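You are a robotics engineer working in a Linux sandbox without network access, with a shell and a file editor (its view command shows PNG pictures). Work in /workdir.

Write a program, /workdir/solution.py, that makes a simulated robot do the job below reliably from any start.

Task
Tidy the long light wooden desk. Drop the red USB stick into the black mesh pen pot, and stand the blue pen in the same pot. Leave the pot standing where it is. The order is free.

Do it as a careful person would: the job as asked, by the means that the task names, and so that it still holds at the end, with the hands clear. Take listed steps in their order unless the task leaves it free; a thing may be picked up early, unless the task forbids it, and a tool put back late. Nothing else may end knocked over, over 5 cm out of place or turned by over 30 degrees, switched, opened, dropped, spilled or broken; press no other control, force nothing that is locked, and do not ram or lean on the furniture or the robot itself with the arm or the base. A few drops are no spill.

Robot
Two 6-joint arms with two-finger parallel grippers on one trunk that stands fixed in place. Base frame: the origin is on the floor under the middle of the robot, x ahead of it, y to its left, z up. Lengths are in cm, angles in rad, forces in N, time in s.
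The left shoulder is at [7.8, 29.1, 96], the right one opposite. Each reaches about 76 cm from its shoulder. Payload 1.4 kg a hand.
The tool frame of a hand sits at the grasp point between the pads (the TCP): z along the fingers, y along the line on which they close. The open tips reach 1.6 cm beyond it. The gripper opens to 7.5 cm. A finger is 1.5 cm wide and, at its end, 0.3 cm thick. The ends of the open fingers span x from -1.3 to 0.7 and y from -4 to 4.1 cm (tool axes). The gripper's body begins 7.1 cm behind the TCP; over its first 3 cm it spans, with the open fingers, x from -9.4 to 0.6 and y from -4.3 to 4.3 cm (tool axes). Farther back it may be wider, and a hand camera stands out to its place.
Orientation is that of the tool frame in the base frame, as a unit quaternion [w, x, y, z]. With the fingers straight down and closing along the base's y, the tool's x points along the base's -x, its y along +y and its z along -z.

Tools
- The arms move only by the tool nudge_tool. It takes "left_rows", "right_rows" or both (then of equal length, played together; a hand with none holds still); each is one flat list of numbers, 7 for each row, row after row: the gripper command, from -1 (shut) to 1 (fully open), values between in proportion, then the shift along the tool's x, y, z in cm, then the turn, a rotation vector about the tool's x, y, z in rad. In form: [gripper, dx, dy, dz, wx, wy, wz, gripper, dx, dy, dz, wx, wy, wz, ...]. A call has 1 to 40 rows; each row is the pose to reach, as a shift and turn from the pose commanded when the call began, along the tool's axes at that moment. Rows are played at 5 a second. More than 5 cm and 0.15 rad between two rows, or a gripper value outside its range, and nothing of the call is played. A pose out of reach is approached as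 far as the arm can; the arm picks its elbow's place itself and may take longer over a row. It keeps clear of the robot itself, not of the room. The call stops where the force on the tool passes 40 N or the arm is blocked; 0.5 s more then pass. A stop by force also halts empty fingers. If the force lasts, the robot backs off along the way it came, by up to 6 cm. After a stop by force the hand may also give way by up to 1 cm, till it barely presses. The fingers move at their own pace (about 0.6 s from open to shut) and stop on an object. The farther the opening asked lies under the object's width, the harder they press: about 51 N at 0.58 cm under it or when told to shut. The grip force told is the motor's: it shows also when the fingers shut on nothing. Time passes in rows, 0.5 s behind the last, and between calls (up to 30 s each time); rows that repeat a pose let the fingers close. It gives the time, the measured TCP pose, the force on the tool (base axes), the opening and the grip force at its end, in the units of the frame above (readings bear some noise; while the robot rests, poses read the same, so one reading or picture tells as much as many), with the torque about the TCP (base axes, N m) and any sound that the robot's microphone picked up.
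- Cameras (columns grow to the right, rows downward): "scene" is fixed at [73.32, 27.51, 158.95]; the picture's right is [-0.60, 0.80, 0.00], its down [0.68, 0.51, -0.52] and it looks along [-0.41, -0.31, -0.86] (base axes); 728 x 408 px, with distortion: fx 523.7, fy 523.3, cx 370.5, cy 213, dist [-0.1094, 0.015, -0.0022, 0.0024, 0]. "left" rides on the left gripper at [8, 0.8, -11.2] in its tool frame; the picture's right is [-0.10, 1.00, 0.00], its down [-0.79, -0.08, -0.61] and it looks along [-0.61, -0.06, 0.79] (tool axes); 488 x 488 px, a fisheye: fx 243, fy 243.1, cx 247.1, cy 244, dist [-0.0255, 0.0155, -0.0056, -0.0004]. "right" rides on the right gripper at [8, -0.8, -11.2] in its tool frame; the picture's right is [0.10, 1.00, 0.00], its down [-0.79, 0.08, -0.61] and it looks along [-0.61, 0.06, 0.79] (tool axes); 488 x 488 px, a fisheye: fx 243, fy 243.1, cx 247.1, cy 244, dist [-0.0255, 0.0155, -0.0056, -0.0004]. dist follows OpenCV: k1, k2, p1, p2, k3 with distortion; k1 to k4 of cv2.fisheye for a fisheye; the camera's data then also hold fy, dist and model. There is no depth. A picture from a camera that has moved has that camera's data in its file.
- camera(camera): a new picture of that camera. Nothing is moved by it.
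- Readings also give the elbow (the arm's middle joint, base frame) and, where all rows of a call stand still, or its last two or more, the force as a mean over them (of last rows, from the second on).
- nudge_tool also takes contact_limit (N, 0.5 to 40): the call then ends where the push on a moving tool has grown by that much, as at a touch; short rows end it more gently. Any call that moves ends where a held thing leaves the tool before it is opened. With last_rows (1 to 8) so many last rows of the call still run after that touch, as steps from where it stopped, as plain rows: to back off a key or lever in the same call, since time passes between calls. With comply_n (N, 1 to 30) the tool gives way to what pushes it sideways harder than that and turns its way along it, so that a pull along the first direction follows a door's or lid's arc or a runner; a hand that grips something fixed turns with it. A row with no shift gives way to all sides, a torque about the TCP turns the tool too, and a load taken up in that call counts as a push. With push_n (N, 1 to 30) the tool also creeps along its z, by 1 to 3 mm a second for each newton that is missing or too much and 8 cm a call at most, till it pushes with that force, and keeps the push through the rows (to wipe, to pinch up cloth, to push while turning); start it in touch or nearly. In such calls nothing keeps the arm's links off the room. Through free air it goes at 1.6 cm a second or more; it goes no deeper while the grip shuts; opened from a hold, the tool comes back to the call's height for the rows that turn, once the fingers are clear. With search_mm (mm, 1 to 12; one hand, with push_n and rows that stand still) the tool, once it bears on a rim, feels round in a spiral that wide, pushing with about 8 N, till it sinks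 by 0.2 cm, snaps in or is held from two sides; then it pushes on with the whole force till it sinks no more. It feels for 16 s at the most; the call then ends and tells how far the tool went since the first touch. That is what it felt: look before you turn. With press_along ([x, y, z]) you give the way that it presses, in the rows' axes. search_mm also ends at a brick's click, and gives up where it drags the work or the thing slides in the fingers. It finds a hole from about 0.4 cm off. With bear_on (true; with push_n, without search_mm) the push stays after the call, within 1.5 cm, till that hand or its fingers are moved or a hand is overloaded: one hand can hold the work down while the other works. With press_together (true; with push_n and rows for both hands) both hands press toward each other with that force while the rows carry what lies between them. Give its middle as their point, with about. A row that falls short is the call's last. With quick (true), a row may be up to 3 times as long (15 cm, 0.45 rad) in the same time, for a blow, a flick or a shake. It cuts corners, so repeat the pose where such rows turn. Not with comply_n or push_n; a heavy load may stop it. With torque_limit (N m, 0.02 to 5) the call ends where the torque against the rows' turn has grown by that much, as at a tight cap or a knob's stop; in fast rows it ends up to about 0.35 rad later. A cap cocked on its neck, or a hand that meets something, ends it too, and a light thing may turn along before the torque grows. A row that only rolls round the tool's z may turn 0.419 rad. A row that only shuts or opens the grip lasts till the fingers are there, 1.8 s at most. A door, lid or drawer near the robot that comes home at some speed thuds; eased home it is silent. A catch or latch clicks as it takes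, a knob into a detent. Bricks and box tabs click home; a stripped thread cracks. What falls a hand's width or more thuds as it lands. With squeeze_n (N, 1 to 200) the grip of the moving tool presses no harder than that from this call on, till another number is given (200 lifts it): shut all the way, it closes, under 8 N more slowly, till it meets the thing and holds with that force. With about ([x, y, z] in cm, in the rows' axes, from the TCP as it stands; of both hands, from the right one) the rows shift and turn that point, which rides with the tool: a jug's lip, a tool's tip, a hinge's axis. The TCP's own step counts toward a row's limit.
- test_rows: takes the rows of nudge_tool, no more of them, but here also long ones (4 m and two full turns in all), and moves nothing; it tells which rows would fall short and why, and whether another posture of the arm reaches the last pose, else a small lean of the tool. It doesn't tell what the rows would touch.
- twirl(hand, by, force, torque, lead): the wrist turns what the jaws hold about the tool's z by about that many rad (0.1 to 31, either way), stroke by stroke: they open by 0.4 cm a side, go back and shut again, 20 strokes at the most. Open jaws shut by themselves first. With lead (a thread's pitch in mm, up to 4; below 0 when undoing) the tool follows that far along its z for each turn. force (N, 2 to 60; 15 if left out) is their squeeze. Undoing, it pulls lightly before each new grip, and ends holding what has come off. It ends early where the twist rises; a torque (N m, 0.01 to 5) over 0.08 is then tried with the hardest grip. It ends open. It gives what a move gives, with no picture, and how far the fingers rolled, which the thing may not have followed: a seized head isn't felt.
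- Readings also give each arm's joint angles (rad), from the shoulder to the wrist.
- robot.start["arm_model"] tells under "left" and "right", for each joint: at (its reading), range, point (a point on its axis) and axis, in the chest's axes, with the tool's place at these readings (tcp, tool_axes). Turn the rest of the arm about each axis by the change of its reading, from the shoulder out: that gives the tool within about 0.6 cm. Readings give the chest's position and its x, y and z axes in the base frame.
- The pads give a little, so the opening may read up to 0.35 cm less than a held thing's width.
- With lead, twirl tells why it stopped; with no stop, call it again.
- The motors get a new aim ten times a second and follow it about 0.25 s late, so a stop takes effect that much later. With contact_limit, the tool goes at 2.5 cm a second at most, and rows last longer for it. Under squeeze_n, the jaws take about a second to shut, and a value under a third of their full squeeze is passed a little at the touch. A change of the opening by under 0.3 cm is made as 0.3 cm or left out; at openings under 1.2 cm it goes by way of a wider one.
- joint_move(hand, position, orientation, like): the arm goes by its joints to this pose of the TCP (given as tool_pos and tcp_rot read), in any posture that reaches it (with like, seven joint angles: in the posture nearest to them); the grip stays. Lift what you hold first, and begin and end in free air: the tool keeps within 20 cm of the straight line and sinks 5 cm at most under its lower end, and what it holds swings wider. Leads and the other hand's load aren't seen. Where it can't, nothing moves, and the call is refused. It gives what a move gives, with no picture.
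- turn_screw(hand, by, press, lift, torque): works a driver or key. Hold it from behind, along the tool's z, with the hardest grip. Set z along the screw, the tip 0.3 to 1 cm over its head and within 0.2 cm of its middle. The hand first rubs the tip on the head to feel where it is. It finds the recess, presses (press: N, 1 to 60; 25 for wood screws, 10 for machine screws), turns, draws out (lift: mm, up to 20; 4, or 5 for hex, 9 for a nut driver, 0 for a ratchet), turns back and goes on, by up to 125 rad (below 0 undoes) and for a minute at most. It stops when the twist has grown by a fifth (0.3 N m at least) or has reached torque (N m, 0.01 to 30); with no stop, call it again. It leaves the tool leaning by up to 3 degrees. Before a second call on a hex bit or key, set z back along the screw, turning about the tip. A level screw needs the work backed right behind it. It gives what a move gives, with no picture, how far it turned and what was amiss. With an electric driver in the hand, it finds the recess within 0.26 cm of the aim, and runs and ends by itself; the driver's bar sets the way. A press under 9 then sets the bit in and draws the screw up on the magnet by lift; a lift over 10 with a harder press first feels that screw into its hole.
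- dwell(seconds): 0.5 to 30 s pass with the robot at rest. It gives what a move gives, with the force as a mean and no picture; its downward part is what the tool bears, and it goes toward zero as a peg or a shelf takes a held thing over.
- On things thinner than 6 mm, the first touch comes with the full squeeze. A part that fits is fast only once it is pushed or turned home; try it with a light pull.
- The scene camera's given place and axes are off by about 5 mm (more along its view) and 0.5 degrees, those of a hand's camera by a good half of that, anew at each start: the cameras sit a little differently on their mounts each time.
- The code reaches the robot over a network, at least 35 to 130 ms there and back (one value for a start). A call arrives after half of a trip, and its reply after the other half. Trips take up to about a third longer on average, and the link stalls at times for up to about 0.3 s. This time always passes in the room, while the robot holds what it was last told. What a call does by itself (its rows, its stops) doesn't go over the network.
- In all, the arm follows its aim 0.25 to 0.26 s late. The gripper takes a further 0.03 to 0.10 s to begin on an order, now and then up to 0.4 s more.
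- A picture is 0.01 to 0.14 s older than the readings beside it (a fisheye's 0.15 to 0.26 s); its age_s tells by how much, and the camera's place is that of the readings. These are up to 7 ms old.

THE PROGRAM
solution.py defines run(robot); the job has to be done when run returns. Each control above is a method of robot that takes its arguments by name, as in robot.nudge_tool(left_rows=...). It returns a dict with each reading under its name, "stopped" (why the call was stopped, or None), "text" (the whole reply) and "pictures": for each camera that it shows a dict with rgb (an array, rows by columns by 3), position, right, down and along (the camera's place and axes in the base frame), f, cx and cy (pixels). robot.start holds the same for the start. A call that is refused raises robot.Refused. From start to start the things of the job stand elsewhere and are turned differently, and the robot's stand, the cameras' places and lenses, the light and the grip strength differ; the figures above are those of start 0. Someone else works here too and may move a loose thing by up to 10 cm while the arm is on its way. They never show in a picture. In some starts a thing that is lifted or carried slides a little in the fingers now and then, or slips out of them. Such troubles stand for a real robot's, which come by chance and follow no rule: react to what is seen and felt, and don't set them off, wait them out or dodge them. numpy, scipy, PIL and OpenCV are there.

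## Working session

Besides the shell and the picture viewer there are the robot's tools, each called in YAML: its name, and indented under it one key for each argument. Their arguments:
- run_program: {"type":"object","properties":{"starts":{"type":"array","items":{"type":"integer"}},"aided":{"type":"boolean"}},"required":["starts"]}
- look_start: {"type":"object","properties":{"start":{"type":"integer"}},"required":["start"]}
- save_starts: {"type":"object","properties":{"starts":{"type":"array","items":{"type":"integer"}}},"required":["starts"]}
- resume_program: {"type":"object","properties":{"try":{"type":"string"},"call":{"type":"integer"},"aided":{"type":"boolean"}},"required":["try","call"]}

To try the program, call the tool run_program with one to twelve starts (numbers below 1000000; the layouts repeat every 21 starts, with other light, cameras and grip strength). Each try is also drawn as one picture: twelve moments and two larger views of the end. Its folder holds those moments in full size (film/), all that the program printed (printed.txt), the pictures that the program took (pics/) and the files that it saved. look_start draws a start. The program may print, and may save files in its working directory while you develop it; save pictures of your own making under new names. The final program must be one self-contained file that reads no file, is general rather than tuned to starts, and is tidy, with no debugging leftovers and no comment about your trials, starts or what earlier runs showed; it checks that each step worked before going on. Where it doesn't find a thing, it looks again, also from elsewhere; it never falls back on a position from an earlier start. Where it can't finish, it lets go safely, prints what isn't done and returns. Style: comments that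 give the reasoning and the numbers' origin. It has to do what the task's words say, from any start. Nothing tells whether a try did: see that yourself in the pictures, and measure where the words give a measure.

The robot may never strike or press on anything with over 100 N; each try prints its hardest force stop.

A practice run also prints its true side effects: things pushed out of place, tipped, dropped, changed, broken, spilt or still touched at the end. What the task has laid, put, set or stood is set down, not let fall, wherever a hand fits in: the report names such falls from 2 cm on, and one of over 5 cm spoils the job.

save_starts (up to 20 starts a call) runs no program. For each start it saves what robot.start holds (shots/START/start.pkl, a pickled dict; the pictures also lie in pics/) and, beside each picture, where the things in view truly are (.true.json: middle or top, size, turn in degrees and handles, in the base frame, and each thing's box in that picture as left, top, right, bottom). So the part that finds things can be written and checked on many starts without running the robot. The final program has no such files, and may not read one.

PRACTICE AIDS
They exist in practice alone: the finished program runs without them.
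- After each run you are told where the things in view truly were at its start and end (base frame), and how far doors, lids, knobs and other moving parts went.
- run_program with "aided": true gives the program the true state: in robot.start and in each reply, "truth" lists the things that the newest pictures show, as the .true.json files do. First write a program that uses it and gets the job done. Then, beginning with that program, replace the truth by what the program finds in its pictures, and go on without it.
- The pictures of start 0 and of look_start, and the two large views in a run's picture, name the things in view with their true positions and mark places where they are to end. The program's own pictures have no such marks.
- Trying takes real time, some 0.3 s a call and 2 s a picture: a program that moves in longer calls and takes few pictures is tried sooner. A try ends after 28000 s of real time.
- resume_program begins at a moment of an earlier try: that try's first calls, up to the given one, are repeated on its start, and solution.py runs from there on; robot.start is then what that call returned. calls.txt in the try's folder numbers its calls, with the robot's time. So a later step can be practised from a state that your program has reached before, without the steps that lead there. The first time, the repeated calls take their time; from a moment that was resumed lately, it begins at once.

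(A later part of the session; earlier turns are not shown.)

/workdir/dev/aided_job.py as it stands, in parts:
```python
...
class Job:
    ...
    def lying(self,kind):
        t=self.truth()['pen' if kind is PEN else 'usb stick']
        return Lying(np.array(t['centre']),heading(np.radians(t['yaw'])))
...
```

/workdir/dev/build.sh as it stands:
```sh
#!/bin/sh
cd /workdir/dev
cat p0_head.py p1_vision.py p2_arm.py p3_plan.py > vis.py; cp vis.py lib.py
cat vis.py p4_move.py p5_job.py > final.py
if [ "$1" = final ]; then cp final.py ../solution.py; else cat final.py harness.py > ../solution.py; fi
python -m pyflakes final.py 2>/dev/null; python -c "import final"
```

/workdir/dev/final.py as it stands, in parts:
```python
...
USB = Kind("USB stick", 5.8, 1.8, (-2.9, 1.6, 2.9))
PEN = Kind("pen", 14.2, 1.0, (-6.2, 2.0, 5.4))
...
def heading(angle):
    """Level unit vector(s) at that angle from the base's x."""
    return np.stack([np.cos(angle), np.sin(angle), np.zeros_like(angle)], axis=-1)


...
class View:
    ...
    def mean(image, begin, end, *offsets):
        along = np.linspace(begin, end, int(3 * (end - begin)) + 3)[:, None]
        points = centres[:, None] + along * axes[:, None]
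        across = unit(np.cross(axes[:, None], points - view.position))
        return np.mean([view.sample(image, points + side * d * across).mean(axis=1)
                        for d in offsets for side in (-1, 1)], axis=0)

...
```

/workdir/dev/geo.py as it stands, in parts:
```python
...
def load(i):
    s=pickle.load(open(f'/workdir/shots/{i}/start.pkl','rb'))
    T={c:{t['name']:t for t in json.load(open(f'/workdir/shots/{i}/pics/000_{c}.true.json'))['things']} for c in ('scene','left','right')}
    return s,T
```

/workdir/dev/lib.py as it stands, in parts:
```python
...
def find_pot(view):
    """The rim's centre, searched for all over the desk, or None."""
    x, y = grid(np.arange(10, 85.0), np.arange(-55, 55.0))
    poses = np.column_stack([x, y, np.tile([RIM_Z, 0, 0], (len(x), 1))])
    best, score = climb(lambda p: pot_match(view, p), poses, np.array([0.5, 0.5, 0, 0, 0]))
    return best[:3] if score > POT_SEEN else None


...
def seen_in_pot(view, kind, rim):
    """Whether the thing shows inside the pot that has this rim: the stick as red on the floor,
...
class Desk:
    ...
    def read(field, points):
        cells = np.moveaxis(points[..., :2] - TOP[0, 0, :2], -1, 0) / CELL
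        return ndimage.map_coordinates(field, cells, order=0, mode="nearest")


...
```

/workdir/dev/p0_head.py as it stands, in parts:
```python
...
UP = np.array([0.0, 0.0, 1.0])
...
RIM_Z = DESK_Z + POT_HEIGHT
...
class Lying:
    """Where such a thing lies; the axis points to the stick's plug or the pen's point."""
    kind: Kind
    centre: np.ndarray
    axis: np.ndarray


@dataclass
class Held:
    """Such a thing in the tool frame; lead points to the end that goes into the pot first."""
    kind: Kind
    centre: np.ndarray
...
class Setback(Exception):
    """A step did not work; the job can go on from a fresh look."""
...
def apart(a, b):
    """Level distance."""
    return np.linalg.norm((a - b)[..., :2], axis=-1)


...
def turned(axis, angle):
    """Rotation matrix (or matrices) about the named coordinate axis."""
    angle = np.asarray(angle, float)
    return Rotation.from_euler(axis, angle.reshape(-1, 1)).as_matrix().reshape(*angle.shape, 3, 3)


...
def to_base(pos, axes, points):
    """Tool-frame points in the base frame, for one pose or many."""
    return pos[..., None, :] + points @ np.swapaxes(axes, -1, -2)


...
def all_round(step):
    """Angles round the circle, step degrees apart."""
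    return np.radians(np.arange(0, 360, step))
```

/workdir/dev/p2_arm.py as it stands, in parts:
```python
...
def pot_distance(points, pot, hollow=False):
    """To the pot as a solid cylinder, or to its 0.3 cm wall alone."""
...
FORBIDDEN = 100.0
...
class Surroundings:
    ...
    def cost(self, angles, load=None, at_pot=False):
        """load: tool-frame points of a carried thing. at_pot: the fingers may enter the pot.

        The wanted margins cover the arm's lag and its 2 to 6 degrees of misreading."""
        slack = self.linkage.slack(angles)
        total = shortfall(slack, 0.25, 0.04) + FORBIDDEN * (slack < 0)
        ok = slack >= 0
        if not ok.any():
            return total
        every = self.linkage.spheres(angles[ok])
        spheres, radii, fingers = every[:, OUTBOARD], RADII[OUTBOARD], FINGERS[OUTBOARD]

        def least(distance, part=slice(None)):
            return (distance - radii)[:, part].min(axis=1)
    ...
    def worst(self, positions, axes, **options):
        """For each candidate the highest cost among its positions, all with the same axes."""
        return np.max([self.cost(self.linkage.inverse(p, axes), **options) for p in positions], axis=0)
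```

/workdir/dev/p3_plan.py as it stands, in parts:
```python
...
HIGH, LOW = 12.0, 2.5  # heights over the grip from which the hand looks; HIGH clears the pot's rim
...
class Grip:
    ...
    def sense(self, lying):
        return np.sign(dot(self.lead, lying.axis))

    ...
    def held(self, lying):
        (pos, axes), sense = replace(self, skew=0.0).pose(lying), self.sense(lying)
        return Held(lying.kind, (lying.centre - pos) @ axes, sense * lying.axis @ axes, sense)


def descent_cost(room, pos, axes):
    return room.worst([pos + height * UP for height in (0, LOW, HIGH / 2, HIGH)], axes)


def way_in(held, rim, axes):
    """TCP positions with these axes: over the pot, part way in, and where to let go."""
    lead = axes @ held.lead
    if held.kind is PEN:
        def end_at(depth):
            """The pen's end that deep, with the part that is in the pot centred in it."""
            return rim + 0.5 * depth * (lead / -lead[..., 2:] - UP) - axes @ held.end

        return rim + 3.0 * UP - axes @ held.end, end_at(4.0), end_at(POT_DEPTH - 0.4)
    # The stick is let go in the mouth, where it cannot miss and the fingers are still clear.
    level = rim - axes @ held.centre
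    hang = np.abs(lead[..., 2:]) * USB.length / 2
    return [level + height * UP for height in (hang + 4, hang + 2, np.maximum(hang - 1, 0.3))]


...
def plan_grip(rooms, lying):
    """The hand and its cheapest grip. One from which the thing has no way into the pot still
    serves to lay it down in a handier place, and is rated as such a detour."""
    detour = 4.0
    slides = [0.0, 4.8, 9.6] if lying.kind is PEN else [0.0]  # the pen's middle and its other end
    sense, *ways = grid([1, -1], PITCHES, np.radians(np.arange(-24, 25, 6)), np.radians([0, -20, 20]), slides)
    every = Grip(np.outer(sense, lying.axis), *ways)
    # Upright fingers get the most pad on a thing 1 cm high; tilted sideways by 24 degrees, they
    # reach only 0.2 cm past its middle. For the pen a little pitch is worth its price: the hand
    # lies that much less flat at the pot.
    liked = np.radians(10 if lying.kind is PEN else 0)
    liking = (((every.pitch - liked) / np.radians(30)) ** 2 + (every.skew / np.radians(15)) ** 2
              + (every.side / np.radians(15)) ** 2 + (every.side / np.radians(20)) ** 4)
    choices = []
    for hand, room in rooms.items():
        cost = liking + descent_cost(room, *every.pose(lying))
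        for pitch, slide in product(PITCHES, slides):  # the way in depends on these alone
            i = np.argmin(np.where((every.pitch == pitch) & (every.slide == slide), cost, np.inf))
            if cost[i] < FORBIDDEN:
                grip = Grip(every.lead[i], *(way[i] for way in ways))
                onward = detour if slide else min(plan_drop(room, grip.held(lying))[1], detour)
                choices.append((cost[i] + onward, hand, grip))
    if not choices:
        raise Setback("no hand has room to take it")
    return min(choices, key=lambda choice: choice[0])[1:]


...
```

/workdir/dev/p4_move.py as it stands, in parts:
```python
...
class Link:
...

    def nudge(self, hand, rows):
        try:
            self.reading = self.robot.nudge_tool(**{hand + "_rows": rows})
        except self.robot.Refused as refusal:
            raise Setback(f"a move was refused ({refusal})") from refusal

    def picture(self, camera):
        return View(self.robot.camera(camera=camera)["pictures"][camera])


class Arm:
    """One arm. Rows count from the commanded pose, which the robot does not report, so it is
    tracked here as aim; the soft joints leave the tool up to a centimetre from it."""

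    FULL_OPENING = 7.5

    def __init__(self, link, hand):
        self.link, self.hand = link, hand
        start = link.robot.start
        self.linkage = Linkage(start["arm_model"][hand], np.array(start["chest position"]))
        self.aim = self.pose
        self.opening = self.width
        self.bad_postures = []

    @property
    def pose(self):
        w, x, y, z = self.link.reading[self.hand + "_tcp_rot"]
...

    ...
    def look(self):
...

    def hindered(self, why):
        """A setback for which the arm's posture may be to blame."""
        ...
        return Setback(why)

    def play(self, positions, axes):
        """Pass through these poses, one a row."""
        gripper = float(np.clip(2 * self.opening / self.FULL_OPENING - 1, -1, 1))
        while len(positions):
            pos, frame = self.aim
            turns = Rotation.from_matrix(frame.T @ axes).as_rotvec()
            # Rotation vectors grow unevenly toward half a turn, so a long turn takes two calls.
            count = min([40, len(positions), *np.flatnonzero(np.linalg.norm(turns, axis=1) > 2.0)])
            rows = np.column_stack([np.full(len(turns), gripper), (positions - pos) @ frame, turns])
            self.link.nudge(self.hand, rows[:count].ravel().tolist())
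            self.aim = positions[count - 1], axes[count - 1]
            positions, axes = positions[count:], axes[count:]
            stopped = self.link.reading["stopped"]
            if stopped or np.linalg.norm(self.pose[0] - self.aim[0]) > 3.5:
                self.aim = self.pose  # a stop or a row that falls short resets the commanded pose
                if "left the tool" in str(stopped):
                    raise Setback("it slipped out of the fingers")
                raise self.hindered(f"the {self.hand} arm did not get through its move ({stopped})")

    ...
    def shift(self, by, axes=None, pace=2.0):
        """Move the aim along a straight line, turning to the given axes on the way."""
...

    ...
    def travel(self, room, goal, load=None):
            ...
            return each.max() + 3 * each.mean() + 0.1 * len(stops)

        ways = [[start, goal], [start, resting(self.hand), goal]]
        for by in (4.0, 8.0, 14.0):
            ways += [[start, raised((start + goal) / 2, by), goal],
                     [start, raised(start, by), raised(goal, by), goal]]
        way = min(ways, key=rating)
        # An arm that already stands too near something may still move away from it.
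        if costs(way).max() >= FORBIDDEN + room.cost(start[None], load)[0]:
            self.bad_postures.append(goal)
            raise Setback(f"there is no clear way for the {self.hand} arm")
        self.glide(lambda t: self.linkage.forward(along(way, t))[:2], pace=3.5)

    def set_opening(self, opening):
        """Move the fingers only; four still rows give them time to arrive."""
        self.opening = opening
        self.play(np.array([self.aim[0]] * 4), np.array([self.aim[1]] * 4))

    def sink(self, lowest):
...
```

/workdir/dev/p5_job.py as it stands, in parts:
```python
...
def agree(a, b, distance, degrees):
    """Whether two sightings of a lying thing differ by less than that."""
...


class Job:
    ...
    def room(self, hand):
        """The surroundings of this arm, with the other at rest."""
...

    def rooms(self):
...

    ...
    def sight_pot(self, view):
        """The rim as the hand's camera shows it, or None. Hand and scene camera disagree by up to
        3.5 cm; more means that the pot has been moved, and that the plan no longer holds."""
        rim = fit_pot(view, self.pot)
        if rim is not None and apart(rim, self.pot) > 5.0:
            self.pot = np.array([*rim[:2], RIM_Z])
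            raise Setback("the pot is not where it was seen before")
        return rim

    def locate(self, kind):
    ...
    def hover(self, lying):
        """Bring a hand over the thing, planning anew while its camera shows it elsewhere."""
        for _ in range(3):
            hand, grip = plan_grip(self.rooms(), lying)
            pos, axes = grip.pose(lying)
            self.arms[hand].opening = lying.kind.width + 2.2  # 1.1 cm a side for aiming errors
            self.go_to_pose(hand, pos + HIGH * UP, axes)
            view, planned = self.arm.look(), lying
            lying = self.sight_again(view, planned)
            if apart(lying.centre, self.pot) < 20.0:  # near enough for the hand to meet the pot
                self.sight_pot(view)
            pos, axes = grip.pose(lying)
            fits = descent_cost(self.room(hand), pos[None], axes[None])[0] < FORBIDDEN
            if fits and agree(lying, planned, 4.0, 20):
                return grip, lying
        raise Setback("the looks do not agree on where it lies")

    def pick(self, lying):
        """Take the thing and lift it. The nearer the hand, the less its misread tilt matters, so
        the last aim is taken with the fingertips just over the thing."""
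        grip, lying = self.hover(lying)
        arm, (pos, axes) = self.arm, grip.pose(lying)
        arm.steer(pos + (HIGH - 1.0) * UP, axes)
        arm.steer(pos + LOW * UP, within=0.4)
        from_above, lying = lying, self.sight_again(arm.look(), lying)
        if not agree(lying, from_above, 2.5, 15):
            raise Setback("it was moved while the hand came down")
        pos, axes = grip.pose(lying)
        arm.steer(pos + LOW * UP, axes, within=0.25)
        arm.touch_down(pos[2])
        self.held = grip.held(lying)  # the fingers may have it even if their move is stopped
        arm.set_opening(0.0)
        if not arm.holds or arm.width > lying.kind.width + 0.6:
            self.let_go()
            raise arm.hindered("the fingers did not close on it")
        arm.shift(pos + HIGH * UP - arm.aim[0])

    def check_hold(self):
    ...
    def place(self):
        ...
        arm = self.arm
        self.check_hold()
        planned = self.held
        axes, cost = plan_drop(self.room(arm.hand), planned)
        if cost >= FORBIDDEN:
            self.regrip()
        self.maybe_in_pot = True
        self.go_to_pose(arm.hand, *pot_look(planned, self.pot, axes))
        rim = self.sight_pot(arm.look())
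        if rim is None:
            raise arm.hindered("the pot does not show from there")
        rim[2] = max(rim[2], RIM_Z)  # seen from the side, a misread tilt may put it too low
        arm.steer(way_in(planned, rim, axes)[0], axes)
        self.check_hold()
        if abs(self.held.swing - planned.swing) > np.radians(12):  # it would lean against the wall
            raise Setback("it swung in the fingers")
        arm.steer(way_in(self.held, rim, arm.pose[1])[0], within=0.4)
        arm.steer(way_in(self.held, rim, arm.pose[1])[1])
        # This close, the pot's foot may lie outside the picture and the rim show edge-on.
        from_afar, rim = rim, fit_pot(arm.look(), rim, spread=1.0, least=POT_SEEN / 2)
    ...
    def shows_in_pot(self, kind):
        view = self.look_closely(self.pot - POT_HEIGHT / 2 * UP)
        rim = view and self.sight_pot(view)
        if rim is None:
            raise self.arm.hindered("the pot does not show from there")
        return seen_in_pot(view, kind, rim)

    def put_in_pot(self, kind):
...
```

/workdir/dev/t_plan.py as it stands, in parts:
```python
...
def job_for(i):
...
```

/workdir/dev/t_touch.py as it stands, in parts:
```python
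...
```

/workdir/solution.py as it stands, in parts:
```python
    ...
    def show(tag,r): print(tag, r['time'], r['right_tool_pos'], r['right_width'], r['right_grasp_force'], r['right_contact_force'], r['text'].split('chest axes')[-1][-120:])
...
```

View /workdir/pics/h.png

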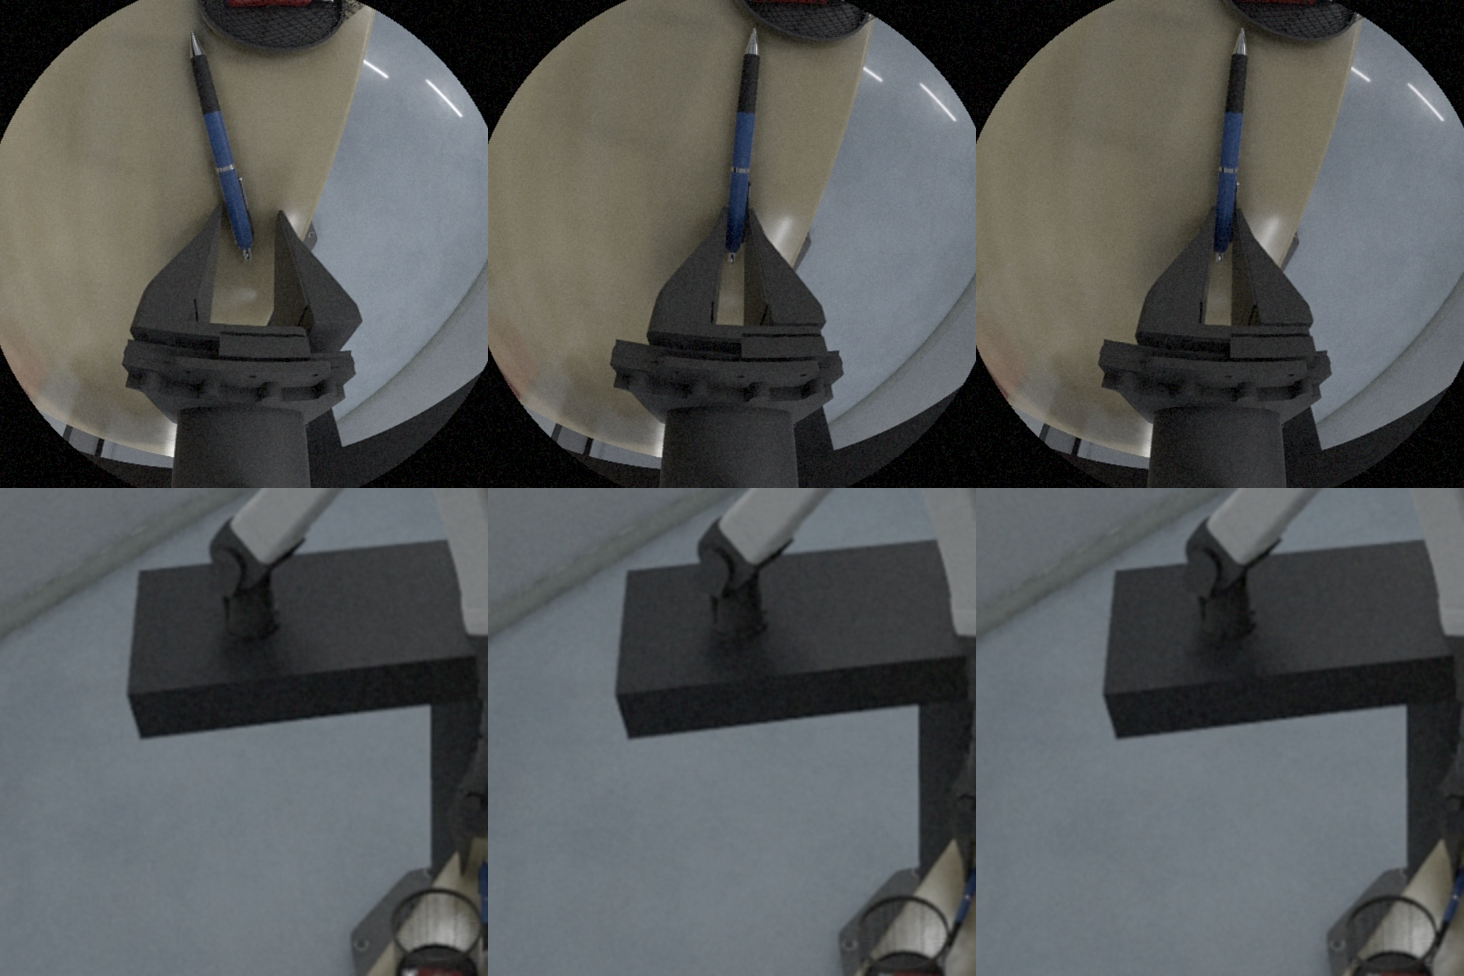

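```bash
cd /workdir/dev && cat t_rel.py; cat geo.py | head -40; head -c 1500 /workdir/runs/018_start337/printed.txt; ls /workdir/runs/018_start337
```

```text
import pickle,glob,numpy as np,geo
from final import *
A=[]
for d in sorted(glob.glob('/workdir/runs/01[1578]*')):
    S,M=pickle.load(open(d+'/scores.pkl','rb')); n=int(d.split('start')[-1]); T=geo.load(n%21)[1]['scene']; P=np.array(T['pen pot']['centre'][:2])
    sp=[np.array(b[:2]) for f,k,sc,i,b in S if f.startswith('find_pot')][0]
    for (f,k,sc,i,b),(f2,k2,sc2,i2,b2) in zip(S,S[1:]):
        if f.startswith('find_lying<sight_again<hover') and f2.startswith('fit_pot<sight_pot<hover'):
            kind=PEN if k=='pen' else USB; b=np.array(b); c=(b[:3]-heading(b[3])*np.mean(kind.marks[:2]))[:2]; t=np.array(T['pen' if k=='pen' else 'usb stick']['centre'][:2])
            if np.linalg.norm(c-t)>3.5: continue
            b2=np.array(b2); foot=b2[:2]-9.8*b2[3:5]; e=lambda p:np.linalg.norm((p-c)-(P-t))
            A.append((sc2,e(sp),e(b2[:2]),e(foot),e((foot+b2[:2])/2),np.linalg.norm(sp-P),np.linalg.norm(b2[:2]-P),np.linalg.norm(P-t)))
A=np.array(A); G=A[A[:,0]>1.5]; print(len(A),len(G)); np.set_printoptions(precision=2,suppress=True)
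print('score rel-scene rel-rim rel-foot rel-mid abs-scene abs-rim dist'); print(np.percentile(G,[50,90,100],axis=0)); print(A[A[:,0]<=1.5][:,[0,2,7]])
import numpy as np, cv2, pickle, json
from scipy.spatial.transform import Rotation as Rot
class Cam:
    def __init__(s,p):
        s.p=np.array(p['position'],float); s.R=np.column_stack([p['right'],p['down'],p['along']]).astype(float)
        s.f=np.array([p['f'],p.get('fy',p['f'])]); s.c=np.array([p['cx'],p['cy']]); s.k=np.array(p['dist'],float); s.fish=p['model']=='fisheye'
        s.rgb=p.get('rgb')
    def project(s,P):
        q=(np.asarray(P,float)-s.p)@s.R
        x,y,z=q[...,0],q[...,1],q[...,2]; k=s.k
        if s.fish:
            r=np.hypot(x,y)+1e-9; t=np.arctan2(r,z); t2=t*t
            g=t*(1+t2*(k[0]+t2*(k[1]+t2*(k[2]+t2*k[3]))))/r
            u,v=x*g,y*g
        else:
            x,y=x/z,y/z; r2=x*x+y*y; g=1+r2*(k[0]+r2*(k[1]+r2*k[4]))
            u=x*g+2*k[2]*x*y+k[3]*(r2+2*x*x); v=y*g+k[2]*(r2+2*y*y)+2*k[3]*x*y
        return np.stack([u,v],-1)*s.f+s.c
    def rays(s,px):
        px=np.asarray(px,float); sh=px.shape[:-1]
        K=np.array([[s.f[0],0,s.c[0]],[0,s.f[1],s.c[1]],[0,0,1]])
        if s.fish:
            m=(px.reshape(-1,2)-s.c)/s.f; rd=np.linalg.norm(m,axis=1)+1e-9; t=rd.copy();k=s.k
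            for _ in range(8): t2=t*t; t=rd/(1+t2*(k[0]+t2*(k[1]+t2*(k[2]+t2*k[3]))))
            d=np.column_stack([m*(np.sin(t)/rd)[:,None],np.cos(t)])
        else:
            m=cv2.undistortPoints(px.reshape(-1,1,2),K,s.k).reshape(-1,2); d=np.column_stack([m,np.ones(len(m))]); d/=np.linalg.norm(d,axis=1,keepdims=True)
        return (d@s.R.T).reshape(*sh,3)
    def plane(s,px,z):
        d=s.rays(px); return s.p+d*((z-s.p[2])/d[...,2])[...,None]
def load(i):
    s=pickle.load(open(f'/workdir/shots/{i}/start.pkl','rb'))
    T={c:{t['name']:t for t in json.load(open(f'/workdir/shots/{i}/pics/000_{c}.true.json'))['things']} for c in ('scene','left','right')}
    return s,T
   [robot] 37.3 heard: thud
The USB stick is in the pot.
The pen: the fingers did not close on it.
The pen is in the pot.
calls.txt
film
film.png
log.pkl
pics
printed.txt
scores.pkl
solution.py
```

```bash
cd /workdir/dev && python t_rel.py | head -6; cat > t_rel2.py <<'EOF'
import pickle,glob,numpy as np,geo
from final import *
A=[]
for d in sorted(glob.glob('/workdir/runs/01[1578]*')):
    S,M=pickle.load(open(d+'/scores.pkl','rb')); n=int(d.split('start')[-1]); T=geo.load(n%21)[1]['scene']; P=np.array(T['pen pot']['centre'][:2])
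    sp=[np.array(b[:2]) for f,k,sc,i,b in S if f.startswith('find_pot')][0]
    for (f,k,sc,i,b) in S:
        if f.startswith('find_lying<sight_again<pick'):
            kind=PEN if k=='pen' else USB; b=np.array(b); c=(b[:3]-heading(b[3])*np.mean(kind.marks[:2]))[:2]; t=np.array(T['pen' if k=='pen' else 'usb stick']['centre'][:2])
            if np.linalg.norm(c-t)>3.5: continue
            e=lambda p:np.linalg.norm((p-c)-(P-t))
            A.append((e(sp),np.linalg.norm(c-t),np.linalg.norm(sp-P)))
A=np.array(A); print(len(A)); np.set_printoptions(precision=2,suppress=True)
print('rel-scene abs-thing abs-pot'); print(np.percentile(A,[50,90,100],axis=0))
EOF
python t_rel2.py
```

```text
73 58
score rel-scene rel-rim rel-foot rel-mid abs-scene abs-rim dist
[[ 2.26  1.3   0.78  0.58  0.61  0.72  0.96 15.63]
 [ 2.65  1.99  1.32  1.15  1.02  1.61  1.71 19.46]
 [ 2.77  3.22  3.16  2.4   2.78  2.1   3.06 21.02]]
[[ 0.67 15.86 19.95]
89
rel-scene abs-thing abs-pot
[[1.26 0.76 0.76]
 [2.27 1.6  1.59]
 [4.13 3.39 2.37]]
```

```bash
cd /workdir/dev && mkdir -p old/v3 && cp p*.py old/v3/ && python - <<'EOF'
import re
def sub(f,a,b):
    s=open(f).read(); assert s.count(a)==1,(f,a,s.count(a)); open(f,'w').write(s.replace(a,b))

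# Lying.points
sub('p0_head.py','''    centre: np.ndarray
    axis: np.ndarray

''','''    centre: np.ndarray
    axis: np.ndarray

    @property
    def points(self):
        return self.centre + np.outer(np.linspace(-0.5, 0.5, 15) * self.kind.length, self.axis)

''')

sub('p3_plan.py','''def way_in(held, rim, axes):''','''def grip_cost(room, grip, lying):
    """Of coming down and closing. Skewed fingers swing the thing round as they close, and a pen's
    far end then strikes hard enough to knock the pot away. So it must not swing toward the pot to
    within 3 cm of it, even if it overshoots by half."""
    pos, axes = grip.pose(lying)
    from_pads = lying.points - pos[..., None, :]
    gaps = [pot_distance(to_base(pos, turned("z", share * grip.skew), from_pads), room.pot).min(axis=-1)
            for share in (0, 0.5, 1, 1.5)]
    strikes = np.min(gaps, axis=0) < np.minimum(gaps[0] - 0.1, 3.0)
    return descent_cost(room, pos, axes) + FORBIDDEN * strikes


def plan_lift(room, pos, axes, held):
    """Where the lift ends: straight above, or a little aside if the thing would brush the rim."""
    aside = np.vstack([np.zeros(3), 2.5 * heading(all_round(30))])
    ways = aside + HIGH * UP
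    cost = room.worst([pos + share * ways for share in (0.7, 0.85, 1)], axes, load=held.points)
    return pos + ways[np.argmin(cost + 0.3 * aside.any(axis=1))]


def way_in(held, rim, axes):''')
sub('p3_plan.py','cost = liking + descent_cost(room, *every.pose(lying))','cost = liking + grip_cost(room, every, lying)')

sub('p4_move.py','''    def nudge(self, hand, rows):
        try:
            self.reading = self.robot.nudge_tool(**{hand + "_rows": rows})''','''    def nudge(self, hand, rows, squeeze):
        try:
            self.reading = self.robot.nudge_tool(**{hand + "_rows": rows}, squeeze_n=squeeze)''')
sub('p4_move.py','''    FULL_OPENING = 7.5
''','''    FULL_OPENING = 7.5
    GENTLE, FIRM = 6.0, 200.0  # squeezes in N: under 8 the fingers close slowly, 200 is no limit
''')
sub('p4_move.py','def play(self, positions, axes):','def play(self, positions, axes, squeeze=FIRM):')
sub('p4_move.py','rows[:count].ravel().tolist())','rows[:count].ravel().tolist(), squeeze)')
sub('p4_move.py','''    def set_opening(self, opening):
        """Move the fingers only; four still rows give them time to arrive."""
        self.opening = opening
        self.play(np.array([self.aim[0]] * 4), np.array([self.aim[1]] * 4))
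''','''    def set_opening(self, opening, squeeze=FIRM):
        """Move the fingers only; four still rows give them time to arrive."""
        self.opening = opening
        self.play(np.array([self.aim[0]] * 4), np.array([self.aim[1]] * 4), squeeze)

    def close(self):
        """Gently at first, so that the thing is eased between the pads and not flicked."""
        self.set_opening(0.0, self.GENTLE)
        self.set_opening(0.0)
''')

sub('p5_job.py','''            self.pot = np.array([*rim[:2], RIM_Z])
            raise Setback("the pot is not where it was seen before")
        return rim
''','''            self.pot[:2] = rim[:2]
            raise Setback("the pot is not where it was seen before")
        return rim

    def require_pot(self, view):
        """The same where the pot has to show. If it does not, the scene camera looks for it anew."""
        rim = view and self.sight_pot(view)
        if rim is None:
            elsewhere = find_pot(self.link.picture("scene"))
            self.pot = self.pot if elsewhere is None else elsewhere
            raise self.arm.hindered("the pot does not show from there")
        return rim
''')
sub('p5_job.py','''        """Bring a hand over the thing, planning anew while its camera shows it elsewhere."""
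        for _ in range(3):
            hand, grip = plan_grip(self.rooms(), lying)
            pos, axes = grip.pose(lying)
''','''        """Bring a hand over the thing. Plan anew if its camera shows the thing elsewhere or the grip
        tighter than planned; each time less is asked, since no two looks agree fully."""
        for leeway in (0.5, 2.0, FORBIDDEN / 2):
            hand, grip = plan_grip(self.rooms(), lying)
            bearable = grip_cost(self.room(hand), grip, lying) + leeway
            pos, axes = grip.pose(lying)
''')
sub('p5_job.py','''            if apart(lying.centre, self.pot) < 20.0:  # near enough for the hand to meet the pot
                self.sight_pot(view)
            pos, axes = grip.pose(lying)
            fits = descent_cost(self.room(hand), pos[None], axes[None])[0] < FORBIDDEN
            if fits and agree(lying, planned, 4.0, 20):
''','''            # Where the hand may meet the pot, one picture of both tells their distance best.
            rim = self.sight_pot(view) if apart(lying.centre, self.pot) < 20.0 else None
            if rim is not None:
                self.pot[:2] = rim[:2]
            if agree(lying, planned, 4.0, 20) and grip_cost(self.room(hand), grip, lying) < bearable:
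''')
sub('p5_job.py','''        arm.set_opening(0.0)
''','''        arm.close()
''')
sub('p5_job.py','''        arm.shift(pos + HIGH * UP - arm.aim[0])
''','''        arm.shift(plan_lift(self.room(arm.hand), pos, axes, self.held) - arm.aim[0])
''')
sub('p5_job.py','''        rim = self.sight_pot(arm.look())
        if rim is None:
            raise arm.hindered("the pot does not show from there")
''','''        rim = self.require_pot(arm.look())
''')
sub('p5_job.py','''        rim = view and self.sight_pot(view)
        if rim is None:
            raise self.arm.hindered("the pot does not show from there")
        return seen_in_pot(view, kind, rim)
''','''        return seen_in_pot(view, kind, self.require_pot(view))
''')
sub('p2_arm.py','''        slack = self.linkage.slack(angles)
        total''','''        angles = np.atleast_2d(angles)
        slack = self.linkage.slack(angles)
        total''')
sub('p4_move.py','room.cost(start[None], load)[0]','room.cost(start, load)')
EOF
./build.sh && cat > t_new.py <<'EOF'
from t_plan import *
j,T=job_for(6); rs=j.rooms()
# the pen as it lay before the closing that knocked the pot
for c,a in (([38.7,-8.9],-12),([38.7,-9.5],-12),([39,-10.6],-29),([41,-10.6],-5),([44,-10.9],0)):
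    ly=Lying(PEN,np.array([*c,70.5]),heading(np.radians(a)))
    try:
        t=time.time(); h,g=plan_grip(rs,ly); p,ax=g.pose(ly)
        print(c,a,'gap',pot_distance(ly.points,j.pot).min().round(1),h,g.sense(ly),np.degrees([g.pitch,g.side,g.skew]).round(),g.slide,grip_cost(rs[h],g,ly),'lift',(plan_lift(rs[h],p,ax,g.held(ly))-p).round(1),round(time.time()-t,1))
    except Setback as e: print(c,a,e)
EOF
python t_new.py
```

```text
[38.7, -8.9] -12 gap 1.6 right 1.0 [20. -6.  0.] 0.0 [0.82929213] lift [-1.2  2.2 12. ] 0.6
[38.7, -9.5] -12 gap 1.0 right 1.0 [20. -6.  0.] 0.0 [0.93511179] lift [-1.2  2.2 12. ] 0.5
[39, -10.6] -29 gap -1.8 right 1.0 [10.  0.  0.] 0.0 [0.] lift [-1.2  2.2 12. ] 0.5
[41, -10.6] -5 gap 1.0 left 1.0 [10.  0. 20.] 0.0 [0.23578492] lift [ 0.  0. 12.] 0.4
[44, -10.9] 0 gap 1.1 left 1.0 [ 5. -6. 20.] 0.0 [0.12564906] lift [ 0.  0. 12.] 0.3
```

```bash
cd /workdir/dev && python - <<'EOF'
s=open('p3_plan.py').read()
a="(every.side / np.radians(15)) ** 2 + (every.side / np.radians(20)) ** 4)"
assert a in s
open('p3_plan.py','w').write(s.replace(a,"(every.side / np.radians(15)) ** 2 + (every.side / np.radians(15)) ** 4)"))
EOF
./build.sh; python t_plan.py | cut -c1-170
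```

```text
0 pot [55.  8.] r s-1 p5 sd0 sk0 sl0.0 c0.00 (drop 0.28 tilt 40) lay [32.  8.] | l s-1 p-5 sd-6 sk0 sl0.0 c0.05 (drop 0.00 tilt 80) lay [36. 28.] looks [0. 0. 0. 0. 0. 0.
1 pot [ 38. -10.] r s-1 p-20 sd0 sk0 sl0.0 c0.01 (drop 0.49 tilt 30) lay [36.  4.] | r s-1 p15 sd12 sk20 sl0.0 c0.11 (drop 0.00 tilt 60) lay [36. 16.] looks [0. 0. 0. 0. 
2 pot [42. -2.] r s-1 p-25 sd0 sk0 sl0.0 c0.02 (drop 0.50 tilt 30) lay [44. 12.] | l s1 p10 sd0 sk0 sl0.0 c0.02 (drop 0.00 tilt 65) lay [36. 28.] looks [0. 0. 0. 0. 0. 0.
3 pot [39. -7.] r s-1 p5 sd-12 sk0 sl0.0 c0.56 (drop 0.28 tilt 40) lay [32. 12.] | l s-1 p15 sd0 sk0 sl0.0 c0.00 (drop 0.00 tilt 60) lay [32. 20.] looks [0. 0. 0. 0. 0. 0
4 pot [61. -3.] r s1 p5 sd0 sk0 sl0.0 c0.06 (drop 0.29 tilt 50) lay [36.  8.] | l s-1 p0 sd0 sk0 sl0.0 c0.05 (drop 0.21 tilt 80) lay [36. 12.] looks [0. 0. 0. 0. 0. 0.]
5 pot [ 38. -11.] r s-1 p0 sd6 sk0 sl0.0 c0.67 (drop 0.32 tilt 40) lay [40.  8.] | l s1 p10 sd6 sk0 sl0.0 c0.19 (drop 0.00 tilt 65) lay [36. 20.] looks [0. 0. 0. 0. 0. 0.
6 pot [ 46. -16.] r s1 p-25 sd0 sk0 sl0.0 c0.02 (drop 0.50 tilt 30) lay [36.  4.] | r s-1 p5 sd6 sk0 sl0.0 c0.04 (drop 0.00 tilt 70) lay [36.  8.] looks [0. 0. 0. 0. 0. 0
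7 pot [42. -0.] r s-1 p-5 sd0 sk0 sl0.0 c0.00 (drop 0.37 tilt 40) lay [32.  8.] | l s-1 p10 sd0 sk0 sl0.0 c0.00 (drop 0.00 tilt 65) lay [32. 20.] looks [0. 0. 0. 0. 0. 0.
8 pot [52. -4.] r s-1 p-10 sd0 sk0 sl0.0 c0.00 (drop 0.42 tilt 50) lay [36.  8.] | l s1 p10 sd0 sk0 sl0.0 c0.00 (drop 0.00 tilt 65) lay [32.  8.] looks [0. 0. 0. 0. 0. 0.
9 pot [50. -9.] r s-1 p10 sd0 sk0 sl0.0 c0.08 (drop 0.24 tilt 40) lay [36.  4.] | l s-1 p0 sd0 sk0 sl0.0 c0.00 (drop 0.00 tilt 75) lay [32. 24.] looks [0. 0. 0. 0. 0. 0.]
10 pot [57.  4.] r s-1 p-15 sd-6 sk0 sl0.0 c0.00 (drop 0.54 tilt 50) lay [48. -4.] | r s-1 p10 sd0 sk0 sl0.0 c0.00 (drop 0.58 tilt 75) lay [36. 16.] looks [0. 0. 0. 0. 0.
11 pot [45. -1.] r s1 p20 sd6 sk0 sl0.0 c1.71 (drop 0.16 tilt 40) lay [32. 16.] | l s1 p10 sd0 sk0 sl0.0 c0.00 (drop 0.00 tilt 65) lay [32. 20.] looks [0. 0. 0. 0. 0. 0.]
12 pot [53. -1.] r s-1 p-15 sd-6 sk0 sl0.0 c0.30 (drop 0.47 tilt 30) lay [ 52. -20.] | l s-1 p15 sd6 sk-20 sl0.0 c0.03 (drop 0.00 tilt 60) lay [56. 20.] looks [0. 0. 0. 0
13 pot [38.  5.] r s-1 p15 sd0 sk0 sl0.0 c0.07 (drop 0.20 tilt 40) lay [ 48. -12.] | l s-1 p10 sd6 sk0 sl0.0 c0.71 (drop 0.01 tilt 65) lay [52. -0.] looks [0. 0. 0. 0. 0.
14 pot [32. -3.] l s1 p5 sd6 sk0 sl0.0 c0.00 (drop 0.28 tilt 40) lay [36. 24.] | l s-1 p10 sd0 sk0 sl0.0 c0.00 (drop 0.01 tilt 65) lay [40. 24.] looks [0. 0. 0. 0. 0. 0.]
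15 pot [41. -6.] r s-1 p-20 sd0 sk0 sl0.0 c0.08 (drop 0.49 tilt 30) lay [40. 12.] | l s-1 p10 sd0 sk0 sl0.0 c0.00 (drop 0.00 tilt 65) lay [36. 20.] looks [0. 0. 0. 0. 0. 
16 pot [35.  6.] r s-1 p-15 sd0 sk0 sl0.0 c0.17 (drop 0.47 tilt 30) lay [48.  4.] | l s1 p5 sd-12 sk0 sl0.0 c0.83 (drop 0.04 tilt 70) lay [32. 32.] looks [0. 0. 0. 0. 0. 
17 pot [40. -2.] r s1 p5 sd0 sk0 sl0.0 c0.00 (drop 0.28 tilt 40) lay [28.  4.] | l s1 p10 sd0 sk0 sl0.0 c0.00 (drop 0.00 tilt 65) lay [36. 28.] looks [0. 0. 0. 0. 0. 0.]
18 pot [ 32. -14.] r s1 p5 sd0 sk0 sl0.0 c0.00 (drop 0.34 tilt 40) lay [36.  4.] | l s-1 p10 sd0 sk0 sl0.0 c0.00 (drop 0.00 tilt 65) lay [44. 16.] looks [0. 0. 0. 0. 0. 0
19 pot [ 45. -10.] r s-1 p5 sd6 sk0 sl0.0 c0.94 (drop 0.28 tilt 40) lay [36.  8.] | l s-1 p10 sd0 sk0 sl0.0 c0.17 (drop 0.00 tilt 65) lay [32. 16.] looks [0. 0. 0. 0. 0. 
20 pot [47.  4.] r s1 p5 sd6 sk0 sl0.0 c0.00 (drop 0.28 tilt 40) lay [32.  4.] | l s-1 p10 sd0 sk0 sl0.0 c0.00 (drop 0.00 tilt 65) lay [40. 28.] looks [0. 0. 0. 0. 0. 0.]
```

```bash
cd /workdir/dev && python t_touch.py '01[01578]*' | grep -E "side -?(1[4-9]|2[0-9])" | cut -c1-220
```

```text
Traceback (most recent call last):
  File "/workdir/dev/t_touch.py", line 4, in <module>
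    S,M=pickle.load(open(d+'/scores.pkl','rb')); seq=[]
                    ~~~~^^^^^^^^^^^^^^^^^^^^^^
FileNotFoundError: [Errno 2] No such file or directory: '/workdir/runs/010_start100/scores.pkl'
```

```bash
cd /workdir/dev && python - <<'EOF'
s=open('p3_plan.py').read()
a='''    # Upright fingers get the most pad on a thing 1 cm high; tilted sideways by 24 degrees, they
    # reach only 0.2 cm past its middle. For the pen a little pitch is worth its price: the hand
    # lies that much less flat at the pot.
'''
b='''    # Upright fingers get the most pad on a thing 1 cm high; tilted sideways by 18 degrees or more,
    # the upper one barely reaches past its middle. For the pen a little pitch is worth its price:
    # the hand lies that much less flat at the pot.
'''
assert a in s; s=s.replace(a,b)
a="(every.side / np.radians(15)) ** 2 + (every.side / np.radians(15)) ** 4)"
assert a in s
s=s.replace(a,"np.interp(abs(every.side), np.radians([0, 6, 12, 18, 24]), [0, 0.2, 0.8, 3.5, 7.0]))")
open('p3_plan.py','w').write(s)
EOF
./build.sh; python t_plan.py | cut -c1-150 | grep -E "^(1|3|6|11|12|16|19) "
```

```text
1 pot [ 38. -10.] r s-1 p-20 sd0 sk0 sl0.0 c0.01 (drop 0.49 tilt 30) lay [36.  4.] | r s-1 p15 sd12 sk20 sl0.0 c0.11 (drop 0.00 tilt 60) lay [36. 16.]
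3 pot [39. -7.] r s-1 p5 sd-12 sk0 sl0.0 c0.56 (drop 0.28 tilt 40) lay [32. 12.] | l s-1 p15 sd0 sk0 sl0.0 c0.00 (drop 0.00 tilt 60) lay [32. 20.] loo
6 pot [ 46. -16.] r s1 p-25 sd0 sk0 sl0.0 c0.02 (drop 0.50 tilt 30) lay [36.  4.] | r s-1 p5 sd6 sk0 sl0.0 c0.04 (drop 0.00 tilt 70) lay [36.  8.] loo
11 pot [45. -1.] r s1 p15 sd12 sk0 sl0.0 c1.20 (drop 0.20 tilt 40) lay [36. 16.] | l s1 p10 sd0 sk0 sl0.0 c0.00 (drop 0.00 tilt 65) lay [32. 20.] look
12 pot [53. -1.] r s-1 p-15 sd-6 sk0 sl0.0 c0.30 (drop 0.47 tilt 30) lay [ 52. -20.] | l s-1 p15 sd6 sk-20 sl0.0 c0.03 (drop 0.00 tilt 60) lay [56. 20
16 pot [35.  6.] r s-1 p-15 sd0 sk0 sl0.0 c0.17 (drop 0.47 tilt 30) lay [48.  4.] | l s1 p5 sd-12 sk0 sl0.0 c0.83 (drop 0.04 tilt 70) lay [32. 32.] lo
19 pot [ 45. -10.] r s1 p-5 sd-12 sk0 sl0.0 c0.03 (drop 0.37 tilt 40) lay [36.  8.] | l s-1 p10 sd0 sk0 sl0.0 c0.17 (drop 0.00 tilt 65) lay [32. 16.] 
```

run_program:
  starts: [300,400,421,442,405,410,411,415,404,402,418,426]

```text
start 300: the program ran to its end; ended at 88 s after 70 calls; force stops 0; side effects: none; picture: runs/020_start300/film.png
truly, at the start (base frame, cm): usb stick middle [56.8, -29.3, 70.4], turned -179.0 degrees; pen pot middle [46.1, -16.0, 74.9], turned 7.0 degrees; pen middle [34.2, -2.7, 70.5], turned -11.0 degrees
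truly, at the end (base frame, cm): usb stick middle [46.2, -16.1, 70.8], turned -99.0 degrees; pen pot middle [46.1, -16.0, 74.9], turned 7.0 degrees; pen middle [47.7, -15.9, 77.0], turned 18.0 degrees; pink plastic box middle [25.8, 56.9, 75.5], turned 53.0 degrees; thick old television middle [71.2, 29.2, 99.0], turned -40.0 degrees
The USB stick is in the pot.
The pen is in the pot.

start 400: the program ran to its end; ended at 111 s after 86 calls; force stops 0; side effects: none; picture: runs/020_start400/film.png
truly, at the start (base frame, cm): usb stick middle [56.8, -26.3, 70.4], turned 45.0 degrees; pen pot middle [37.5, -10.0, 74.9], turned 11.0 degrees; pen middle [52.7, 3.9, 70.5], turned 126.0 degrees
truly, at the end (base frame, cm): usb stick middle [37.9, -9.8, 70.8], turned 25.0 degrees; pen pot middle [37.5, -10.0, 74.9], turned 11.0 degrees; pen middle [39.5, -8.3, 78.0], turned 48.0 degrees; pink plastic box middle [25.8, 56.9, 75.5], turned 53.0 degrees; thick old television middle [71.2, 29.2, 99.0], turned -40.0 degrees
The USB stick: it was moved while the hand came down.
The USB stick is in the pot.
The pen is in the pot.

start 421: the program ran to its end; ended at 107 s after 74 calls; force stops 0; side effects: none; picture: runs/020_start421/film.png
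truly, at the start (base frame, cm): usb stick middle [56.8, -26.3, 70.4], turned 45.0 degrees; pen pot middle [37.5, -10.0, 74.9], turned 11.0 degrees; pen middle [52.7, 3.9, 70.5], turned 126.0 degrees
truly, at the end (base frame, cm): usb stick middle [38.5, -9.5, 70.8], turned 119.0 degrees; pen pot middle [37.5, -10.0, 74.9], turned 11.0 degrees; pen middle [38.5, -8.0, 77.2], turned 70.0 degrees; pink plastic box middle [25.8, 56.9, 75.5], turned 53.0 degrees; thick old television middle [71.2, 29.2, 99.0], turned -40.0 degrees
The USB stick is in the pot.
The pen is in the pot.

start 442: the program ran to its end; ended at 104 s after 72 calls; force stops 0; side effects: none; picture: runs/020_start442/film.png
truly, at the start (base frame, cm): usb stick middle [56.8, -26.3, 70.4], turned 45.0 degrees; pen pot middle [37.5, -10.0, 74.9], turned 11.0 degrees; pen middle [52.7, 3.9, 70.5], turned 126.0 degrees
truly, at the end (base frame, cm): usb stick middle [36.7, -10.0, 71.3], turned -44.0 degrees; pen pot middle [37.4, -9.8, 74.9], turned 11.0 degrees; pen middle [37.1, -7.3, 77.3], turned 98.0 degrees; pink plastic box middle [25.8, 56.9, 75.5], turned 53.0 degrees; thick old television middle [71.2, 29.2, 99.0], turned -40.0 degrees
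The USB stick is in the pot.
The pen is in the pot.

start 405: the program ran to its end; ended at 107 s after 75 calls; force stops 0; side effects: none; picture: runs/020_start405/film.png
truly, at the start (base frame, cm): usb stick middle [56.8, -29.3, 70.4], turned -179.0 degrees; pen pot middle [46.1, -16.0, 74.9], turned 7.0 degrees; pen middle [34.2, -2.7, 70.5], turned -11.0 degrees
truly, at the end (base frame, cm): usb stick middle [46.7, -16.1, 70.8], turned -166.0 degrees; pen pot middle [46.1, -16.0, 74.9], turned 7.0 degrees; pen middle [47.6, -17.6, 78.0], turned -45.0 degrees; pink plastic box middle [25.8, 56.9, 75.5], turned 53.0 degrees; thick old television middle [71.2, 29.2, 99.0], turned -40.0 degrees
The USB stick is in the pot.
The pen: it was moved while the hand came down.
The pen is in the pot.

start 410: the program ran to its end; ended at 163 s after 113 calls; force stops 0; side effects: none; picture: runs/020_start410/film.png
truly, at the start (base frame, cm): usb stick middle [59.6, -12.2, 70.4], turned -50.0 degrees; pen pot middle [45.0, -0.6, 74.9], turned -25.0 degrees; pen middle [31.5, 3.2, 70.5], turned 76.0 degrees; aa battery middle [59.6, -23.4, 70.7], turned 45.0 degrees
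truly, at the end (base frame, cm): usb stick middle [45.9, -1.1, 70.8], turned -158.0 degrees; pen pot middle [45.3, -0.7, 74.9], turned -25.0 degrees; pen middle [46.8, -2.6, 77.9], turned -52.0 degrees; pink plastic box middle [29.4, 53.4, 75.5], turned 53.0 degrees; aa battery middle [59.6, -23.4, 70.7], turned 45.0 degrees
   [robot] 42.3 heard: thud
The USB stick is in the pot.
   [robot] 72.1 stopped in row 9 (left hand): the held thing left the tool; the commanded pose is now the measured one
The pen: it slipped out of the fingers.
   [robot] 101.0 stopped in row 8 (left hand): the held thing left the tool; the commanded pose is now the measured one
The pen: it slipped out of the fingers.
The pen is in the pot.

start 411: the program ran to its end; ended at 172 s after 118 calls; force stops 0; side effects: none; picture: runs/020_start411/film.png
truly, at the start (base frame, cm): usb stick middle [56.3, -10.9, 70.4], turned -5.0 degrees; pen pot middle [53.0, -0.9, 74.9], turned -6.0 degrees; pen middle [62.0, 12.6, 70.5], turned 116.0 degrees
truly, at the end (base frame, cm): usb stick middle [62.0, -2.7, 70.4], turned -4.0 degrees; pen pot middle [53.0, -0.9, 74.9], turned -6.0 degrees; pen middle [54.6, -2.2, 77.0], turned -36.0 degrees
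The USB stick: it was moved while the hand came down.
The USB stick: no hand has room to take it.
The USB stick: no hand has room to take it.
The USB stick: no hand has room to take it.
The USB stick: no hand has room to take it.
The USB stick: no hand has room to take it.
The USB stick: no hand has room to take it.
The USB stick: no hand has room to take it.
The USB stick: no hand has room to take it.
The USB stick: no hand has room to take it.
The USB stick: no hand has room to take it.
The USB stick: no hand has room to take it.
Not done: the USB stick is not in the pot.
The pen: the fingers did not close on it.
The pen: the fingers did not close on it.
The pen is in the pot.

start 415: the program ran to its end; ended at 117 s after 74 calls; force stops 0; side effects: none; picture: runs/020_start415/film.png
truly, at the start (base frame, cm): usb stick middle [51.8, -2.6, 70.4], turned 14.0 degrees; pen pot middle [35.0, 5.7, 74.9], turned -130.0 degrees; pen middle [26.9, 20.9, 70.5], turned -64.0 degrees; aa battery middle [55.4, -5.4, 70.7], turned 45.0 degrees
truly, at the end (base frame, cm): usb stick middle [35.7, 5.5, 70.8], turned -130.0 degrees; pen pot middle [35.1, 5.8, 74.9], turned -131.0 degrees; pen middle [35.9, 5.7, 76.2], turned 130.0 degrees; aa battery middle [55.4, -5.4, 70.7], turned 45.0 degrees; pink plastic box middle [25.8, 64.0, 75.5], turned 53.0 degrees
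The USB stick is in the pot.
The pen is in the pot.

start 404: the program ran to its end; ended at 91 s after 66 calls; force stops 0; side effects: none; picture: runs/020_start404/film.png
truly, at the start (base frame, cm): usb stick middle [47.5, -4.4, 70.4], turned 54.0 degrees; pen pot middle [37.5, -11.4, 74.9], turned 154.0 degrees; pen middle [20.5, 9.9, 70.5], turned 118.0 degrees; aa battery middle [59.0, -16.1, 70.7], turned 45.0 degrees
truly, at the end (base frame, cm): usb stick middle [38.6, -12.4, 70.8], turned 38.0 degrees; pen pot middle [37.6, -11.4, 74.9], turned 154.0 degrees; pen middle [38.1, -11.8, 76.2], turned 122.0 degrees; thick old television middle [67.7, 32.7, 99.0], turned -40.0 degrees; pink plastic box middle [22.3, 60.5, 75.5], turned 53.0 degrees; aa battery middle [59.0, -16.1, 70.7], turned 45.0 degrees
The USB stick is in the pot.
The pen is in the pot.

start 402: the program ran to its end; ended at 110 s after 76 calls; force stops 0; side effects: none; picture: runs/020_start402/film.png
truly, at the start (base frame, cm): usb stick middle [51.1, -13.4, 70.4], turned -25.0 degrees; pen pot middle [39.0, -6.9, 74.9], turned -57.0 degrees; pen middle [23.5, 7.3, 70.5], turned -8.0 degrees; aa battery middle [51.9, -24.0, 70.7], turned 45.0 degrees
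truly, at the end (base frame, cm): usb stick middle [40.0, -7.6, 71.3], turned 43.0 degrees; pen pot middle [39.0, -6.9, 74.9], turned -57.0 degrees; pen middle [39.2, -7.5, 76.2], turned -58.0 degrees; aa battery middle [51.9, -24.0, 70.7], turned 45.0 degrees; pink plastic box middle [25.8, 56.9, 75.5], turned 53.0 degrees; thick old television middle [71.2, 29.2, 99.0], turned -40.0 degrees
The USB stick: it was moved while the hand came down.
The USB stick is in the pot.
The pen is in the pot.

start 418: the program ran to its end; ended at 183 s after 117 calls; force stops 0; side effects: none; picture: runs/020_start418/film.png
truly, at the start (base frame, cm): usb stick middle [59.1, -16.8, 70.4], turned 108.0 degrees; pen pot middle [45.3, -10.1, 74.9], turned 131.0 degrees; pen middle [46.8, 8.1, 70.5], turned -133.0 degrees
truly, at the end (base frame, cm): usb stick middle [45.7, -9.8, 70.8], turned -101.0 degrees; pen pot middle [45.3, -10.1, 74.9], turned 131.0 degrees; pen middle [45.0, -10.9, 76.3], turned 122.0 degrees; pink plastic box middle [29.4, 53.4, 75.5], turned 53.0 degrees
The USB stick is in the pot.
   [robot] 96.8 stopped in row 7 (left hand): the held thing left the tool; the commanded pose is now the measured one
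The pen: it slipped out of the fingers.
   [robot] 127.7 stopped in row 7 (left hand): the held thing left the tool; the commanded pose is now the measured one
The pen: it slipped out of the fingers.
The pen is in the pot.

start 426: the program ran to its end; ended at 141 s after 93 calls; force stops 0; side effects: none; picture: runs/020_start426/film.png
truly, at the start (base frame, cm): usb stick middle [56.8, -29.3, 70.4], turned -179.0 degrees; pen pot middle [46.1, -16.0, 74.9], turned 7.0 degrees; pen middle [34.2, -2.7, 70.5], turned -11.0 degrees; aa battery middle [67.5, -24.7, 70.7], turned 45.0 degrees
truly, at the end (base frame, cm): usb stick middle [46.6, -15.7, 70.8], turned 175.0 degrees; pen pot middle [46.1, -16.0, 74.9], turned 7.0 degrees; pen middle [48.6, -15.7, 78.1], turned 5.0 degrees; pink plastic box middle [25.8, 56.9, 75.5], turned 53.0 degrees; thick old television middle [71.2, 29.2, 99.0], turned -40.0 degrees
The USB stick is in the pot.
   [robot] 81.8 stopped in row 6 (right hand): the held thing left the tool; the commanded pose is now the measured one
The pen: it slipped out of the fingers.
The pen is in the pot.
```

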